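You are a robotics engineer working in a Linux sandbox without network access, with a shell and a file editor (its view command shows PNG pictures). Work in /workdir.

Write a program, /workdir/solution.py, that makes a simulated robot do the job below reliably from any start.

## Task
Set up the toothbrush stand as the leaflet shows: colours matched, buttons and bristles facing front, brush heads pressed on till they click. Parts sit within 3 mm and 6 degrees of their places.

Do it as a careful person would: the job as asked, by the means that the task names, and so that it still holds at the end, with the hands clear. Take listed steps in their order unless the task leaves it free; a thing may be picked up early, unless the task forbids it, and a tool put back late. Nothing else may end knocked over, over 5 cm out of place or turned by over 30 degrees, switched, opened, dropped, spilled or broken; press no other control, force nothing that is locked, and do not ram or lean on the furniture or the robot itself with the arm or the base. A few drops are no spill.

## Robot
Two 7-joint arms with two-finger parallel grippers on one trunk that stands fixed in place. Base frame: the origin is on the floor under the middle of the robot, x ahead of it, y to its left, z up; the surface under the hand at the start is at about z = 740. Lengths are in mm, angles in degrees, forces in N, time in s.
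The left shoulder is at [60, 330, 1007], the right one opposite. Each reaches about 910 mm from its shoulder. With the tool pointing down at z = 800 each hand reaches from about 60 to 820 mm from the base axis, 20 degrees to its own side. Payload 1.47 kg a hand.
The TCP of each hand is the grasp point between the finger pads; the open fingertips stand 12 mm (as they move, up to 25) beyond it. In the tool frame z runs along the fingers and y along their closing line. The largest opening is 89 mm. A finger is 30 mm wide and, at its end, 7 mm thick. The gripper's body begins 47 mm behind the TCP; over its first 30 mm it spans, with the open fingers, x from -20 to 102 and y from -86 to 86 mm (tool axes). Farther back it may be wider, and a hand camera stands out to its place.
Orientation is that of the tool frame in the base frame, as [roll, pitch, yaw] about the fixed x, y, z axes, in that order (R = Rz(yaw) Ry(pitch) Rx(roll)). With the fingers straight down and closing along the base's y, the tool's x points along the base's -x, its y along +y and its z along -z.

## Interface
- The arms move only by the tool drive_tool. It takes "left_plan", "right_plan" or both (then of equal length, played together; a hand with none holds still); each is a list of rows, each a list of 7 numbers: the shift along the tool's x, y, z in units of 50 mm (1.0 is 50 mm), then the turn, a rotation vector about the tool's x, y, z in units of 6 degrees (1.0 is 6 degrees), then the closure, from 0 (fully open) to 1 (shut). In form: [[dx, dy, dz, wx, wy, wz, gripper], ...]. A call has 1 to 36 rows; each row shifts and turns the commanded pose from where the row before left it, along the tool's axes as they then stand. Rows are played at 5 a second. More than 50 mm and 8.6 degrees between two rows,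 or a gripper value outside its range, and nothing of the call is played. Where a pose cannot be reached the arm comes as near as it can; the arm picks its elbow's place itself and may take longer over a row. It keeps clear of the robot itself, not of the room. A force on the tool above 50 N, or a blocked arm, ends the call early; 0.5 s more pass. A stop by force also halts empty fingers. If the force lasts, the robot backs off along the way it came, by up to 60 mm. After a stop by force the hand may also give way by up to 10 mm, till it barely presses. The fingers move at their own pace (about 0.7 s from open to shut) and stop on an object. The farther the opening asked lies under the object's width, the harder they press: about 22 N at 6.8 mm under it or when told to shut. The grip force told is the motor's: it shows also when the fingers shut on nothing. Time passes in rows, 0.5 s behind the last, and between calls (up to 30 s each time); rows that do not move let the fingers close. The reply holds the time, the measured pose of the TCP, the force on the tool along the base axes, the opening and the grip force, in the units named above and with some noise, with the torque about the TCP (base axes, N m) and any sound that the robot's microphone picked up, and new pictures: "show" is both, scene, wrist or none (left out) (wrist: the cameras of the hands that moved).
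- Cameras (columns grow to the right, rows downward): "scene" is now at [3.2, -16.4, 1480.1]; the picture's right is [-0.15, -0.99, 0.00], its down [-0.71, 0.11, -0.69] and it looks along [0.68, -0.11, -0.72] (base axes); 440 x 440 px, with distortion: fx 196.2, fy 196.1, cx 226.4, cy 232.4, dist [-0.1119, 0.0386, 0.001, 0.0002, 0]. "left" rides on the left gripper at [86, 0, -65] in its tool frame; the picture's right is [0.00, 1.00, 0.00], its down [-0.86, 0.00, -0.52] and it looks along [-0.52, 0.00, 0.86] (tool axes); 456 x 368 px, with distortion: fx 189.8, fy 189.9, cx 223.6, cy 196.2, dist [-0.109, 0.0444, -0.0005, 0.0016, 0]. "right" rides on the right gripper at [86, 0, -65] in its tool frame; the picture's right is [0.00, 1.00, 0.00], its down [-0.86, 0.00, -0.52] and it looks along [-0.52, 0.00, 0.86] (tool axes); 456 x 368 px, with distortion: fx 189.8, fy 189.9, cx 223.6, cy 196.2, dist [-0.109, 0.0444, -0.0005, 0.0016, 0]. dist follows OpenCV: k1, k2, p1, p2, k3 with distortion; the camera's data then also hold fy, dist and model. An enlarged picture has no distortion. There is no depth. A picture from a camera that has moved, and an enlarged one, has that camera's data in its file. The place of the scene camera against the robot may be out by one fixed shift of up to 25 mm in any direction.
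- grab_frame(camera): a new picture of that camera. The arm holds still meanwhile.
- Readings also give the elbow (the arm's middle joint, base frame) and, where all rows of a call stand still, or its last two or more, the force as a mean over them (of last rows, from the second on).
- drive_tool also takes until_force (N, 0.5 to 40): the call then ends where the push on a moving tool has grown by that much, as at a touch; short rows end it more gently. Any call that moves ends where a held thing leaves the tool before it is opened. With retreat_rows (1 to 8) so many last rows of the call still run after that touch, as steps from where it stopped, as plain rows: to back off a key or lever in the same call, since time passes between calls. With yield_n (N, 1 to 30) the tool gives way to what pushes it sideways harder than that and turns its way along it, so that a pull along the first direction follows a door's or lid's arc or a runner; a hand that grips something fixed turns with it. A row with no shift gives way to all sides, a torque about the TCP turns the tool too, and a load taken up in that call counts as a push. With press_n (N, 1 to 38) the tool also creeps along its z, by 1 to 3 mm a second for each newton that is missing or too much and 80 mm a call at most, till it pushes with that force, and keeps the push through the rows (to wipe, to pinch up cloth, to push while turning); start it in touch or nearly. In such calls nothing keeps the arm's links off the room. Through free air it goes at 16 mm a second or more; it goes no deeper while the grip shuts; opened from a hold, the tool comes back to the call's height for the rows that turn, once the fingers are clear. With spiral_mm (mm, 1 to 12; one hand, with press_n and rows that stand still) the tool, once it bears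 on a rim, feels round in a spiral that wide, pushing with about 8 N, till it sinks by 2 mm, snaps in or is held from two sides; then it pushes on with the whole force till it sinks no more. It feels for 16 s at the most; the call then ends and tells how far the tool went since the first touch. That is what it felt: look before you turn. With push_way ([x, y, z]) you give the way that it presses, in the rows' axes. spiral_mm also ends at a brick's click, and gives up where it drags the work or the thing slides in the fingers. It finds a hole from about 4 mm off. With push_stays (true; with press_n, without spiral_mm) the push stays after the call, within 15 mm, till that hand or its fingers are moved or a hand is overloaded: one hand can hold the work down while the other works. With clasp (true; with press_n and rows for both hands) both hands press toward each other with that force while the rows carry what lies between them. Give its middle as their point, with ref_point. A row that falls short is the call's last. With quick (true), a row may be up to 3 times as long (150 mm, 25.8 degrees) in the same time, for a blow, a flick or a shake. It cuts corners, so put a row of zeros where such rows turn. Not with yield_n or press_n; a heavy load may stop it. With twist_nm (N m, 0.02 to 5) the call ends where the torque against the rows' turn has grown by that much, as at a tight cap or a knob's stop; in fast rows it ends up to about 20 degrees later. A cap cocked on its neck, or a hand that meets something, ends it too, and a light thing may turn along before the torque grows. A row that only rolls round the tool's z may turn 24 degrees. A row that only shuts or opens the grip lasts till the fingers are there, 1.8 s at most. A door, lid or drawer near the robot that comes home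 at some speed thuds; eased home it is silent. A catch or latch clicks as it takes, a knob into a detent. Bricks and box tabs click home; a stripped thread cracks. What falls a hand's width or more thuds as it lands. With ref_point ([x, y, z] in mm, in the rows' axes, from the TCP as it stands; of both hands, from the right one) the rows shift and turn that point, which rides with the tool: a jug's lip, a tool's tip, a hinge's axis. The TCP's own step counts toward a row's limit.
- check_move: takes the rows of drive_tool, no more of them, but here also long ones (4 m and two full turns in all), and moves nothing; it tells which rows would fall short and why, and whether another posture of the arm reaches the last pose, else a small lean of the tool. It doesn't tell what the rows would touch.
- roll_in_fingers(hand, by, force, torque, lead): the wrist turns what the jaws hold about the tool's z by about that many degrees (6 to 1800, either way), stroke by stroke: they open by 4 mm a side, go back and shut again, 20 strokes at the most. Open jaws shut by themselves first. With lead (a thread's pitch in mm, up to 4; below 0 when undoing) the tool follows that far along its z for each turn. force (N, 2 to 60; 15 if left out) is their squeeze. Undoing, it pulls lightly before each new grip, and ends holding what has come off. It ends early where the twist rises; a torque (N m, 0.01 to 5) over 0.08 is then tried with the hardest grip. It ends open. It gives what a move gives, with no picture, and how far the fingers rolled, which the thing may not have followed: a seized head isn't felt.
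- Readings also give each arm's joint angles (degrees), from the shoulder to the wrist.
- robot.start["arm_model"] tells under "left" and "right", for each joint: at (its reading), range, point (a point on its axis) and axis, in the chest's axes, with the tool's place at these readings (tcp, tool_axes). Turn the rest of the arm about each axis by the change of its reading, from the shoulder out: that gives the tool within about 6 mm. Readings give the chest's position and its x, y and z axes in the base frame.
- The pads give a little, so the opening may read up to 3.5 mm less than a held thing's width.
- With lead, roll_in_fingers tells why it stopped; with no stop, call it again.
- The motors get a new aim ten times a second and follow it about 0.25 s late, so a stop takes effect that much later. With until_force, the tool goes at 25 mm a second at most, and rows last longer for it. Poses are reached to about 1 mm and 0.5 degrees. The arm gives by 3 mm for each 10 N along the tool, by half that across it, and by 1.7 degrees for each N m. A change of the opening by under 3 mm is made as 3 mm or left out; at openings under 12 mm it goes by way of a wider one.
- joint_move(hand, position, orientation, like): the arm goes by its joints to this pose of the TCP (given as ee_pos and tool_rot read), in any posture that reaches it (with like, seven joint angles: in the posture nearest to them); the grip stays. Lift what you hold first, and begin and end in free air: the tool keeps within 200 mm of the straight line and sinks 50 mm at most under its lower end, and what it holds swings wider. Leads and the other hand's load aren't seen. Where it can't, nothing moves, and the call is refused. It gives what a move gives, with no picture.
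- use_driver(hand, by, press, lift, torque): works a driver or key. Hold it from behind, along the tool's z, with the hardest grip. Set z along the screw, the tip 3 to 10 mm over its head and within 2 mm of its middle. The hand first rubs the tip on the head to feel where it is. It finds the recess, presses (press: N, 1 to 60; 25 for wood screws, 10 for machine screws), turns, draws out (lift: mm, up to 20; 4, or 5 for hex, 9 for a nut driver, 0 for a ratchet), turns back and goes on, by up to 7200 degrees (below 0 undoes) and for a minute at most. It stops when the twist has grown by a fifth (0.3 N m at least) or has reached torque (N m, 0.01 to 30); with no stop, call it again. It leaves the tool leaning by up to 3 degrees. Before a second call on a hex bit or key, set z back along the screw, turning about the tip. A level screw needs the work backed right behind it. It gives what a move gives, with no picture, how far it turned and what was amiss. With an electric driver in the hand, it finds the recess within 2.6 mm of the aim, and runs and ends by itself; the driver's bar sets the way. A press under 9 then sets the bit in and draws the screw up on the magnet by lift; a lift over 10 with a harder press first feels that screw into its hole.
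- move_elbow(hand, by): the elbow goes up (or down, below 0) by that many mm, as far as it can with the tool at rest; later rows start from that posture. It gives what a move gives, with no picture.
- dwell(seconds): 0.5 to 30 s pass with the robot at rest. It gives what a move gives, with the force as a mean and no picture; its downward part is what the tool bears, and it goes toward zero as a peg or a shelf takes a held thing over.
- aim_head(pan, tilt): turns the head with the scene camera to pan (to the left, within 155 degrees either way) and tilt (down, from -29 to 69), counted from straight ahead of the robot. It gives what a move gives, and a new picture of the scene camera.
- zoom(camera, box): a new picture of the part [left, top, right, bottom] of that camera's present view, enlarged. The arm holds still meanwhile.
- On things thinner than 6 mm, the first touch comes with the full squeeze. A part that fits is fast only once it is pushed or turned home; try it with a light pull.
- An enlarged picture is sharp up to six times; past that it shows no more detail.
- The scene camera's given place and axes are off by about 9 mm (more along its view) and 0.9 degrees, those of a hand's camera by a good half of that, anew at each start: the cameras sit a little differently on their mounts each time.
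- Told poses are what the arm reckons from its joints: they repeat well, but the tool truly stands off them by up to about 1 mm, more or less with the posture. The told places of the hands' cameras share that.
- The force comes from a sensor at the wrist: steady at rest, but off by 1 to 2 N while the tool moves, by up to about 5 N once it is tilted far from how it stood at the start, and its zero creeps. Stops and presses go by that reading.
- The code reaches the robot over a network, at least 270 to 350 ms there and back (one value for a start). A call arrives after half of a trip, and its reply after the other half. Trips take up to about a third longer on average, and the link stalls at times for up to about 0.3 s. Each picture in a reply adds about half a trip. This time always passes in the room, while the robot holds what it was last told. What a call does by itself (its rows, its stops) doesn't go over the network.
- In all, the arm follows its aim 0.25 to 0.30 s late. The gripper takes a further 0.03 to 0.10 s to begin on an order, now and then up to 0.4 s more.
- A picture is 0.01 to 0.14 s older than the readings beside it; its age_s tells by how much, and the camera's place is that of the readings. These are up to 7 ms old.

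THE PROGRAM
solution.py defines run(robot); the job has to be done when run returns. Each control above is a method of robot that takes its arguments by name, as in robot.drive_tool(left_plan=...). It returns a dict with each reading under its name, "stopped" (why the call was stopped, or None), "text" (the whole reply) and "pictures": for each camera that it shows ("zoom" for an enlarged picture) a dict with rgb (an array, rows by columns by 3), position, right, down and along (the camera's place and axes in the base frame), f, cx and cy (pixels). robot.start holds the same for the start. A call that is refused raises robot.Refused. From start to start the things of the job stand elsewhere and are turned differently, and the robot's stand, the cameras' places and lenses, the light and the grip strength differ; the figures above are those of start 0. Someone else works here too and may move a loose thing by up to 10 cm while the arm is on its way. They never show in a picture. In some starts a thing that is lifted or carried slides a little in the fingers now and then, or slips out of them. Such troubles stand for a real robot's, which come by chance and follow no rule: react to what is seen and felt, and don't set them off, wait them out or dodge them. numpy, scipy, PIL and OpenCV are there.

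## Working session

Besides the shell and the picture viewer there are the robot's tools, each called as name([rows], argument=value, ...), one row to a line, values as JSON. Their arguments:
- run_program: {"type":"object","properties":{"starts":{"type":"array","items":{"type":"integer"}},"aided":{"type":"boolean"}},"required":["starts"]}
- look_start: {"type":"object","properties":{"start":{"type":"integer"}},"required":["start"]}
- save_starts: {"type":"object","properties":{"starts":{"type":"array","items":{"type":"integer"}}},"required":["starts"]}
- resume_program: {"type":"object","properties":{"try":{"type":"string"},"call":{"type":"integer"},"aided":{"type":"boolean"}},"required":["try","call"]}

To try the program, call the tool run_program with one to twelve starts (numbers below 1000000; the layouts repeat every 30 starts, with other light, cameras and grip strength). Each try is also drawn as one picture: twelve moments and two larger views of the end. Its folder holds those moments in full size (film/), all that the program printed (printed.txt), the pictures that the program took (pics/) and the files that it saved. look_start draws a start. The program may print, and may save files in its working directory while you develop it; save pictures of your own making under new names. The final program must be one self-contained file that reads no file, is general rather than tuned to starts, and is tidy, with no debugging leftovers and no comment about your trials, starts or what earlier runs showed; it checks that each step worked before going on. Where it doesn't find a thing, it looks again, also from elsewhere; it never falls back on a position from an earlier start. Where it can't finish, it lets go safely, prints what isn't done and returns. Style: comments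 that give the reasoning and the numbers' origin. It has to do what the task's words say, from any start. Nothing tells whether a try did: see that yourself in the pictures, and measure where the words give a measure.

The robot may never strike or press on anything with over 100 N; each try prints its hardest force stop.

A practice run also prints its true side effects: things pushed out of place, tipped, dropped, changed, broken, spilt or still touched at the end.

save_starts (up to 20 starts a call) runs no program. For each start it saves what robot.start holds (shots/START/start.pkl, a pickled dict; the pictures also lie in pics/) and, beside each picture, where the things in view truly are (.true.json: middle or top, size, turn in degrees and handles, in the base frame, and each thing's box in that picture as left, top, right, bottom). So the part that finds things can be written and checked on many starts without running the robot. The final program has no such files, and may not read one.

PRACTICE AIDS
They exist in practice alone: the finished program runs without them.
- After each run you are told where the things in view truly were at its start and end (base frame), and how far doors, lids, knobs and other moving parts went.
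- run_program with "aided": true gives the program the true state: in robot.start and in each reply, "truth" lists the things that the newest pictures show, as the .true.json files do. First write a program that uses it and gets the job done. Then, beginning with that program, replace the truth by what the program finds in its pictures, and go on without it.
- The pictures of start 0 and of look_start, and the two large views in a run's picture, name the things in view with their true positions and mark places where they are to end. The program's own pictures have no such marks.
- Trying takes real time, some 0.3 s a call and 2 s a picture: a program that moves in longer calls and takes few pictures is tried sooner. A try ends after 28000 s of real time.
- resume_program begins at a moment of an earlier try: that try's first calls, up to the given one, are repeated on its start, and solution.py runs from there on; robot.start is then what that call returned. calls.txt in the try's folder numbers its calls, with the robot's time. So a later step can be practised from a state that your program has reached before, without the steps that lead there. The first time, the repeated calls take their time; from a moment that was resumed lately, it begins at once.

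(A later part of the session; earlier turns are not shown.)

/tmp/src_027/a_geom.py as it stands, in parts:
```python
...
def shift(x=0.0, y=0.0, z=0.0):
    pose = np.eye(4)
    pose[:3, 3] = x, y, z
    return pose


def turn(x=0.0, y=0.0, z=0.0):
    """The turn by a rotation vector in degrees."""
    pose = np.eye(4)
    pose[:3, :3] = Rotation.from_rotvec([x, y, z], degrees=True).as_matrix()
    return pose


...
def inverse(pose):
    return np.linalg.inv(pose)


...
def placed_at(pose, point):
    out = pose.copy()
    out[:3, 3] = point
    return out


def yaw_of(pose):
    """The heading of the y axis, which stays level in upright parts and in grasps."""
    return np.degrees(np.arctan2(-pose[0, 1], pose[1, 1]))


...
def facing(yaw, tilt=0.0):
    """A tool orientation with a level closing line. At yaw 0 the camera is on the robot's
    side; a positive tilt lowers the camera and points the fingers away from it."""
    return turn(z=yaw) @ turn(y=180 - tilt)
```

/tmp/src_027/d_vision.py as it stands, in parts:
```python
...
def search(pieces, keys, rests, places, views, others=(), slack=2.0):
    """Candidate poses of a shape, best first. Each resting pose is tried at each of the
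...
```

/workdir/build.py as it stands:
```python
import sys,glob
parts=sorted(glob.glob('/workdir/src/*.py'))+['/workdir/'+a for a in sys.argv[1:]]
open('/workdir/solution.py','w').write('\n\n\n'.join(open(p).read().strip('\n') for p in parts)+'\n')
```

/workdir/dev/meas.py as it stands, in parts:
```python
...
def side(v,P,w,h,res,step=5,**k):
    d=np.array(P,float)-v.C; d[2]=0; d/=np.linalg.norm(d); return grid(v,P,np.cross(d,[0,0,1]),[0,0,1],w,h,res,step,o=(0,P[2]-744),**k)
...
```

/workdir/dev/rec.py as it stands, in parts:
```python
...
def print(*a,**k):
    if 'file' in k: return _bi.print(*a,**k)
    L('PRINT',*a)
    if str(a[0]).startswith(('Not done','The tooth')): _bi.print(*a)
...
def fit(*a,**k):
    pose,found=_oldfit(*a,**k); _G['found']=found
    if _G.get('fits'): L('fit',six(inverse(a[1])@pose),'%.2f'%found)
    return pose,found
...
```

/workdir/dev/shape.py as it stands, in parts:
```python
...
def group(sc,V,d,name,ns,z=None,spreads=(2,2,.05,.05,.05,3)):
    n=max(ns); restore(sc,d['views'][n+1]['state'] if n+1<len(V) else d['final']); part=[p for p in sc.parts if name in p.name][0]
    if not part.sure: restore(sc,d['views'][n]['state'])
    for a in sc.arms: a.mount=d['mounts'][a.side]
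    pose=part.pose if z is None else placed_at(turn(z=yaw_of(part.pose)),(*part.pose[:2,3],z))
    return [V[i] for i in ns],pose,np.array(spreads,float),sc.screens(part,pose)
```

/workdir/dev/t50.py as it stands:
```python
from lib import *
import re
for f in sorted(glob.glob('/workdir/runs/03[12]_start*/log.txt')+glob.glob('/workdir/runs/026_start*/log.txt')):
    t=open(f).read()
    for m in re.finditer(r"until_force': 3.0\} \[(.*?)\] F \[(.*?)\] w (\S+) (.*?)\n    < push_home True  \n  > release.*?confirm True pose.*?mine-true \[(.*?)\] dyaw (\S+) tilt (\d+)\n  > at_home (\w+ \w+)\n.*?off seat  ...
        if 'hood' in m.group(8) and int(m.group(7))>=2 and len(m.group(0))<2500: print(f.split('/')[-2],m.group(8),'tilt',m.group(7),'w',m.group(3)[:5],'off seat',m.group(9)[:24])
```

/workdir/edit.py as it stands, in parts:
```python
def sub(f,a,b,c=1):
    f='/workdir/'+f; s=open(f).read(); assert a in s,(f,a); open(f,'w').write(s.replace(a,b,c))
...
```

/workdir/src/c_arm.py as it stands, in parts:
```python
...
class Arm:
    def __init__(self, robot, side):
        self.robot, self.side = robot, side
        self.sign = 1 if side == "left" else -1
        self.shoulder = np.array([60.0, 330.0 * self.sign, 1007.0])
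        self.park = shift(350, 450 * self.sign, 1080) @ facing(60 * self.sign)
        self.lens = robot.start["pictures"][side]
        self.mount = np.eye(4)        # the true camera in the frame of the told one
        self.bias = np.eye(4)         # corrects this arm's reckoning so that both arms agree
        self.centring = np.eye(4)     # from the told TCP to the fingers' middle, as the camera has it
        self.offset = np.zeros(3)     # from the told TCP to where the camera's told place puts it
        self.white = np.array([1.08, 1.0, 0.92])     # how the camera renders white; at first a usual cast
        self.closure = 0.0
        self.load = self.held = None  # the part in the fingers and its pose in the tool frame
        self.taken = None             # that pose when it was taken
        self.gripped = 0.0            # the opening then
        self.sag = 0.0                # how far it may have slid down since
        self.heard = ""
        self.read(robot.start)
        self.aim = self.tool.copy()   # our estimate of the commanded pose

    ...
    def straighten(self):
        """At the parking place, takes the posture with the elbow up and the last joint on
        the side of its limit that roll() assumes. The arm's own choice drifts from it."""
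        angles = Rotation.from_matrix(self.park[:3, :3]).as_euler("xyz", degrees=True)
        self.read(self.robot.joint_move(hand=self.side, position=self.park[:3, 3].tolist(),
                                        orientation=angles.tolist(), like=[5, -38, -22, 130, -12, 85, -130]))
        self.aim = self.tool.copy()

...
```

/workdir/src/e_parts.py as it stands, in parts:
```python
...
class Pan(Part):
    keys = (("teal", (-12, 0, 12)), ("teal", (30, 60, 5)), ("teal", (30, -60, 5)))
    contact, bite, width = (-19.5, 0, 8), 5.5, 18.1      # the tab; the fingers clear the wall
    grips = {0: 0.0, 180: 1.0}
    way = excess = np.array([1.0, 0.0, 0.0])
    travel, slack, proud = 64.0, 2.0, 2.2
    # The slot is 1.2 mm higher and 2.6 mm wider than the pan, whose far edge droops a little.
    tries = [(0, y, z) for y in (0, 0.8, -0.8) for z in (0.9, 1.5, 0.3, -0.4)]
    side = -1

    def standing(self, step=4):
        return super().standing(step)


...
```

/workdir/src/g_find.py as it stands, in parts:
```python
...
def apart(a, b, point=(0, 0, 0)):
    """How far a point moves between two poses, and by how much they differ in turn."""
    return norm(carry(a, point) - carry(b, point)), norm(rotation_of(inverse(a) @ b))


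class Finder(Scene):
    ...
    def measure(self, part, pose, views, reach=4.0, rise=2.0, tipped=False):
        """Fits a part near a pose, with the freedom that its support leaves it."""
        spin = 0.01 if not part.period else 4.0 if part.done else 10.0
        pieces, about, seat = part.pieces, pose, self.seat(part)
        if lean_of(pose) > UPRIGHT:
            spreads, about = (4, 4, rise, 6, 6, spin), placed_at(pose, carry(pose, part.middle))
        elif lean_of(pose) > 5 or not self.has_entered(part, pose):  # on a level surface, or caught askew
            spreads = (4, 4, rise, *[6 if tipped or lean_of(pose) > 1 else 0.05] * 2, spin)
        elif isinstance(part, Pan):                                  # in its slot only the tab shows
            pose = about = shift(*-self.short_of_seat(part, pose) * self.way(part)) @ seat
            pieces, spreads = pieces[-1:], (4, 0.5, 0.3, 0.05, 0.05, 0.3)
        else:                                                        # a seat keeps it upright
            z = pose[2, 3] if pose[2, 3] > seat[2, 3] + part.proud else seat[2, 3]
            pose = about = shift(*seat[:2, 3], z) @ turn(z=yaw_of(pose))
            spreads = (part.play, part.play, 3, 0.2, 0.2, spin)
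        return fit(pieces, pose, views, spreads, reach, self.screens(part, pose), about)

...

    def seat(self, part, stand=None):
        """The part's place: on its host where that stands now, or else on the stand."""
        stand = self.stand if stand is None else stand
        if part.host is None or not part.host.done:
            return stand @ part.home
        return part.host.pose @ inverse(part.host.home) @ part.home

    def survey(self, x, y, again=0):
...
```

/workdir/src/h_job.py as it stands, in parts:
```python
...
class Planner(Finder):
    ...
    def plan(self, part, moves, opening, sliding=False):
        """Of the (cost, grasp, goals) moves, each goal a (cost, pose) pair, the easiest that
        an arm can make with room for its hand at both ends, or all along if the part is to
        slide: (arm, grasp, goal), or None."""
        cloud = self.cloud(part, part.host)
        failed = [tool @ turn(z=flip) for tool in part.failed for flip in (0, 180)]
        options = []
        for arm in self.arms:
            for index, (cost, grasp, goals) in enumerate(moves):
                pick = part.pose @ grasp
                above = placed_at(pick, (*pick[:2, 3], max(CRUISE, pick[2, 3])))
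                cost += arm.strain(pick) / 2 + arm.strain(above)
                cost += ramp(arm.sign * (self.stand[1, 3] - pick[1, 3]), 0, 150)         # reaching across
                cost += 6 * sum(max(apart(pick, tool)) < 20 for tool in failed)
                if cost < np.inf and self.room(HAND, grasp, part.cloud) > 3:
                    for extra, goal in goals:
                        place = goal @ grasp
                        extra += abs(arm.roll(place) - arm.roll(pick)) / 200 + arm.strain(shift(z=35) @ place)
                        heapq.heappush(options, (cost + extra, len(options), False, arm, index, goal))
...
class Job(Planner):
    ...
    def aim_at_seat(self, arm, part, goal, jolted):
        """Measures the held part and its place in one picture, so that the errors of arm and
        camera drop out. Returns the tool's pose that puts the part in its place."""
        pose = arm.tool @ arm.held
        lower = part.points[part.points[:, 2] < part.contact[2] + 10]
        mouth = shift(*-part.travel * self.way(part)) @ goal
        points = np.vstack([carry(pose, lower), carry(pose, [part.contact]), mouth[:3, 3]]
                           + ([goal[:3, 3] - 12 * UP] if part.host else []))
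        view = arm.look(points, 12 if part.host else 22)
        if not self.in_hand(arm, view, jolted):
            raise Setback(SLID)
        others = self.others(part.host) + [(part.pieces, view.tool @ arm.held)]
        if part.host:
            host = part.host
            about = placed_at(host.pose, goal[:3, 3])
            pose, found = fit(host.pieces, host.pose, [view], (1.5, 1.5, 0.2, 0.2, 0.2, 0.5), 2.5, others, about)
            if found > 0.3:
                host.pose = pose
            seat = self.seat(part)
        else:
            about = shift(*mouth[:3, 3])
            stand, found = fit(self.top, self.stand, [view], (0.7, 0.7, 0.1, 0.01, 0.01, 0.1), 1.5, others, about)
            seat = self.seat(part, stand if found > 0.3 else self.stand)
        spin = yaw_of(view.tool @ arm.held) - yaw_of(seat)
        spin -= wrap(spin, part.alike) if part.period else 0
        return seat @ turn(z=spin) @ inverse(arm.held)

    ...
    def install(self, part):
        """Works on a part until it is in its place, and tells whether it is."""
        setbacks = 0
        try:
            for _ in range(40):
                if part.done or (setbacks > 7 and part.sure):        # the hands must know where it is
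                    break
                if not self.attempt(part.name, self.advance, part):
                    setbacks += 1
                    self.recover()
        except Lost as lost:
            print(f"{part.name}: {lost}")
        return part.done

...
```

```bash
kill -- -$(cat /tmp/bash_jobs.1000/f6cd7b6854b7/pid); cd /workdir; rm dev/t50.py; cp -r src /tmp/src_032; python3 - <<'E'
from edit import sub
sub('src/e_parts.py','(0.9, 1.5, 0.3, -0.4)','(0.75, 0.2, 1.3, -0.4)')
sub('src/c_arm.py','''        self.park = shift(350, 450 * self.sign, 1080) @ facing(60 * self.sign)''',
'''        # So far out that the other arm can reach across to the tray on this side.
        self.park = shift(300, 560 * self.sign, 1080) @ facing(82 * self.sign)''')
sub('src/c_arm.py','like=[5, -38, -22, 130, -12, 85, -130]','like=[-15, -38, -22, 130, -12, 85, -130]')
E
grep -n "failed" src/*.py; grep -h "joint [lr]" runs/032_start100/log.txt | head -3; cat dev/probe.py
```

```text
src/e_parts.py:66:        self.failed = []         # the tool's poses in the grips that have failed since it was last held
src/h_job.py:47:        failed = [tool @ turn(z=flip) for tool in part.failed for flip in (0, 180)]
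src/h_job.py:55:                cost += 6 * sum(max(apart(pick, tool)) < 20 for tool in failed)
src/h_job.py:148:        first = len(part.failed)                 # a tray's rim may bar one way and not the next
src/h_job.py:201:        part.failed.append(tool)                 # until it has worked
src/h_job.py:205:                part.failed.pop()
src/h_job.py:215:        part.failed.pop()
src/h_job.py:224:        part.failed.append(tool)
src/h_job.py:239:        part.failed.clear()
src/h_job.py:404:        shoved to another spot where no grip is found, and after every two grips that failed."""
src/h_job.py:407:            if choice is None or len(part.failed) % 3 == 2:
# 2 t 6.4 joint r 0  [ 349.8 -450.1 1080.5] F [ 0.2 -0.2  0. ] w 88.8  
# 4 t 11.2 joint l 0  [ 350.4  450.2 1080. ] F [0. 0. 0.] w 88.8  
    # 32 t 57.5 joint l 0  [ 350.   450.1 1080.2] F [-0.1 -0.1  0. ] w 88.8  
def _work(self):
    arm=self.arms[0]; p=self.parts[0]
    self.straighten(arm)
    for dy in (0,-30,-60):
      for dx in (0,-30):
        for yaw,tilt in ((0,0),(0,-8),(0,8),(180,0),(180,-8),(-8,0),(8,0)):
            g=self.grasp(p,p.contact,placed_at(p.pose,(0,0,0))@facing(yaw,tilt),p.width,p.bite); pick=shift(dx,dy)@p.pose@g; place=self.seat(p)@g
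            way=[shift(z=up)@pose for pose,up in ((pick,100),(pick,0),(pick,60),(place,50),(place,0))]
            L('PROBE',dx,dy,yaw,tilt,'stretch %.0f roll %.0f'%(arm.stretch(pick),arm.roll(pick)),arm.can_follow(*way))
    for yaw in (0,180):
        g=self.grasp(p,p.contact,placed_at(p.pose,(0,0,0))@facing(yaw,0),p.width,p.bite); pick=p.pose@g
        self.straighten(arm); arm.closure=0.6
        for up in (170,80,40,10):
            r=arm.move(shift(z=up)@pick,step=20); e=self.robot.dwell(seconds=0.5)
            L('MOVE',yaw,up,r,arm.joints,e['right_elbow'])
        arm.move(shift(z=170)@pick)
    _save(); raise SystemExit
Job.work=_work
```

View /workdir/runs/032_start110/film.png

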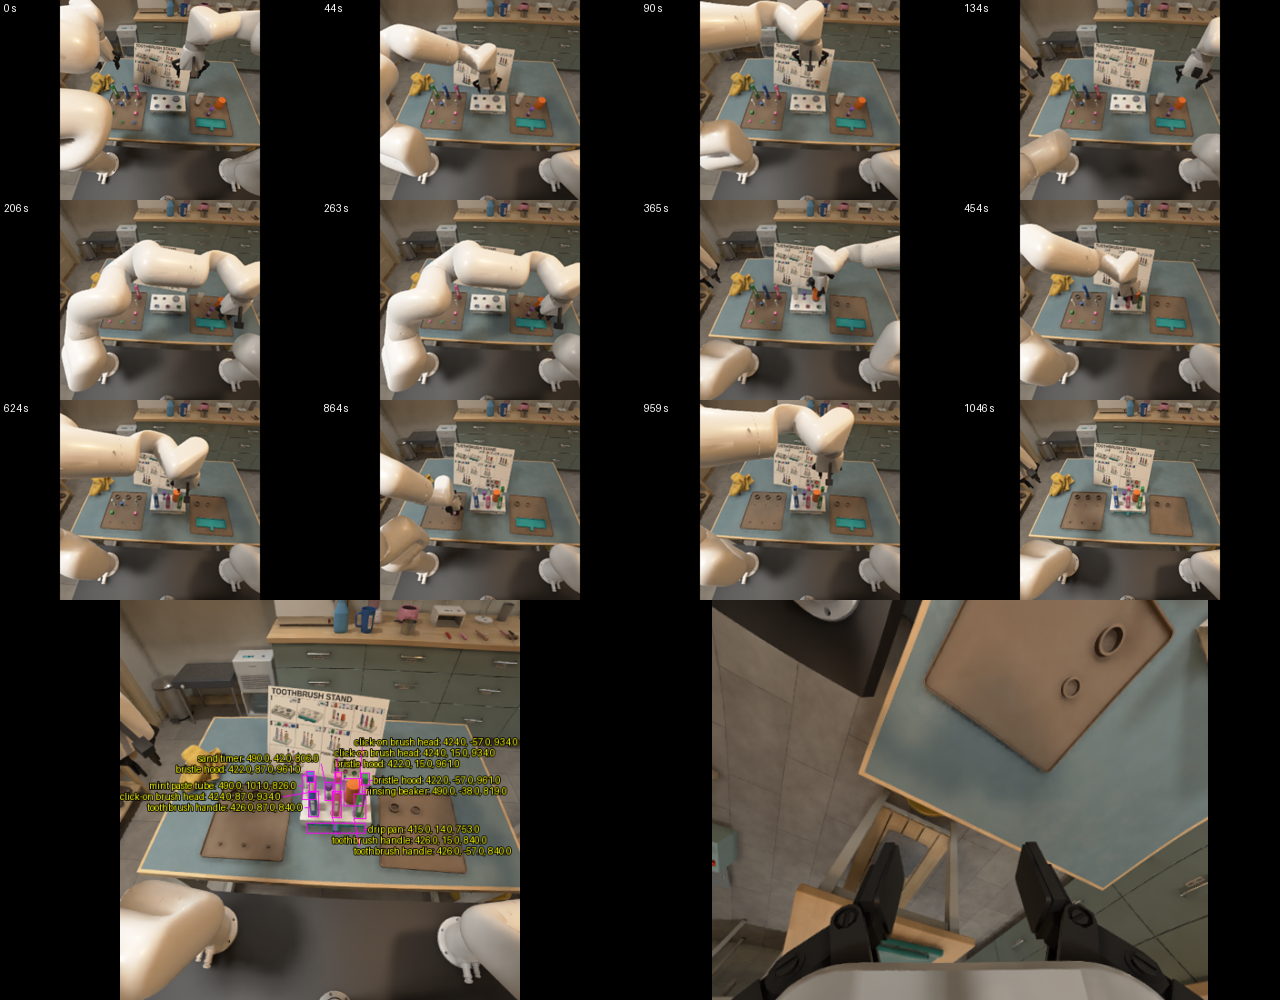

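```bash
cd /workdir; python3 - <<'E'
from edit import sub
sub('src/e_parts.py',"# the tool's poses in the grips that have failed since it was last held","# (arm, tool pose) of the grips that have failed since it was last held")
sub('src/h_job.py','''        failed = [tool @ turn(z=flip) for tool in part.failed for flip in (0, 180)]
        options = []
        for arm in self.arms:
''','''        options = []
        for arm in self.arms:
            # A grip that has failed speaks against that grip, and more so with the same arm.
            failed = [(tool @ turn(z=flip), 9 if user is arm else 5) for user, tool in part.failed for flip in (0, 180)]
''')
sub('src/h_job.py','''cost += 6 * sum(max(apart(pick, tool)) < 20 for tool in failed)''','''cost += sum(blame for tool, blame in failed if max(apart(pick, tool)) < 20)''')
sub('src/h_job.py','''        part.failed.append(tool)                 # until it has worked''','''        part.failed.append((arm, tool))          # until it has worked''')
sub('src/h_job.py','''        part.failed.append(tool)
''','''        part.failed.append((arm, tool))
''')
sub('src/h_job.py','setbacks > 7 and part.sure):        #','setbacks > 11 and part.sure):       #')
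sub('src/h_job.py','''            about = placed_at(host.pose, goal[:3, 3])
            pose, found = fit(host.pieces, host.pose, [view], (1.5, 1.5, 0.2, 0.2, 0.2, 0.5), 2.5, others, about)
''','''            pose = self.bedded(host)
            about = placed_at(pose, goal[:3, 3])
            pose, found = fit(host.pieces, pose, [view], (1.5, 1.5, 0.2, 0.2, 0.2, 0.5), 2.5, others, about)
''')
sub('src/g_find.py','''    def seat(self, part, stand=None):
        """The part's place: on its host where that stands now, or else on the stand."""
        stand = self.stand if stand is None else stand
        if part.host is None or not part.host.done:
            return stand @ part.home
        return part.host.pose @ inverse(part.host.home) @ part.home
''','''    def bedded(self, part):
        """The pose of a part in its seat, whose height is known better than a picture tells it."""
        return placed_at(part.pose, (*part.pose[:2, 3], (self.stand @ part.home)[2, 3]))

    def seat(self, part, stand=None):
        """The part's place: on its host where that stands now, or else on the stand."""
        stand = self.stand if stand is None else stand
        if part.host is None or not part.host.done:
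            return stand @ part.home
        return self.bedded(part.host) @ inverse(part.host.home) @ part.home
''')
sub('src/g_find.py','''            z = pose[2, 3] if pose[2, 3] > seat[2, 3] + part.proud else seat[2, 3]
            pose = about = shift(*seat[:2, 3], z) @ turn(z=yaw_of(pose))
            spreads = (part.play, part.play, 3, 0.2, 0.2, spin)
''','''            z = pose[2, 3] if pose[2, 3] > seat[2, 3] + part.proud and not part.latched else seat[2, 3]
            pose = about = shift(*seat[:2, 3], z) @ turn(z=yaw_of(pose))
            spreads = (*((1.5, 1.5, 0.2) if part.latched else (part.play, part.play, 3)), 0.2, 0.2, spin)
''')
E
grep -h "< confirm True" -B0 runs/03[12]_start*/log.txt | awk '{print}' | python3 -c "
import sys,re,numpy as np
rows=[]
for l in sys.stdin:
    m=re.search(r'pose \[(.*?)\].*mine-true \[(.*?)\]',l)
    if m: rows.append([*map(float,m.group(1).split()[:3]),*map(float,m.group(2).split())])
r=np.array(rows)
for n,lo,hi in (('handle',759,768),('ring',889,895.9),('head',895.9,903),('hood',943,953)):
    s=r[(r[:,2]>lo)&(r[:,2]<hi)]; s=s[np.abs(s[:,3:]).max(1)<6]; print(n,len(s),s[:,2].mean().round(2),s[:,2].std().round(2),s[:,3:].mean(0).round(2),s[:,3:].std(0).round(2))
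"; cat dev/ihs.py | head -20
```

```text
handle 704 763.26 0.71 [-0.67 -0.12  0.22] [1.07 1.25 0.69]
ring 69 893.75 0.6 [-0.13 -0.44  0.05] [1.14 1.22 0.86]
head 63 897.8 0.78 [ 0.03 -0.32 -0.31] [1.01 1.23 0.77]
hood 146 948.0 0.48 [ 0.09 -0.37 -0.58] [0.98 1.3  0.49]
"""ihs.py RUN...: best in-hand scores per kind"""
import sys,glob,re,collections
import numpy as np
S=collections.defaultdict(list)
for run in sys.argv[1:]:
  for f in sorted(glob.glob(f'/workdir/runs/{run}*/log.txt')):
    cur=None
    for l in open(f):
        m=re.match(r'> install (.*)',l)
        if m: name=m.group(1).split()[-1]
        m=re.search(r'view (\d+)',l)
        if m: v=m.group(1)
        if '> in_hand' in l: cur=[]
        elif '< in_hand' in l:
            if cur: S[name].append((max(cur),f.split('/')[-2][:3]+'_'+f.split('/')[-2][9:]+':'+v))
            cur=None
        elif cur is not None and 'fit [' in l: cur.append(float(l.split()[-1]))
for k,v in S.items():
    v.sort(); print(k,len(v),'median %.2f'%v[len(v)//2][0],' '.join('%.2f(%s)'%x for x in v[:7]))
```

```bash
cd /workdir; python3 build.py; awk 'length>120{print FILENAME": "FNR}' solution.py; python3 build.py dev/rec.py; cd dev; export OMP_NUM_THREADS=1; timeout 300 python3 plansim.py 15,18,20 | cut -c1-200 | tail -8; cd ..
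```

```text
15 [626.4 -35.6] dpan:r y-4/0 t0 s382/521 r5/29 | paste tube NONE | stime:r y117/179 t-16 s466/578 r249/209 | bbeak:r y156/179 t-8 s471/576 r198/201 | ghand:l y14/0 t24 s528/572 r33/43 | phand:l y135/
18 [426.4 -85.6] dpan:r y179/180 t0 s236/327 r171/217 | ptube:r y-91/-90 t0 s385/489 r96/127 | stime:r y82/105 t0 s332/451 r279/287 | bbeak:r y58/105 t0 s394/413 r286/278 | ghand:l y25/9 t0 s462/555 r
20 [426.4  14.4] dpan:l y-3/0 t0 s585/374 r66/44 | ptube:r y-93/-90 t0 s410/553 r111/135 | stime:r y-104/-75 t0 s325/508 r116/115 | bbeak:r y-138/-105 t0 s382/460 r136/139 | ghand:l y25/9 t0 s432/482 
```

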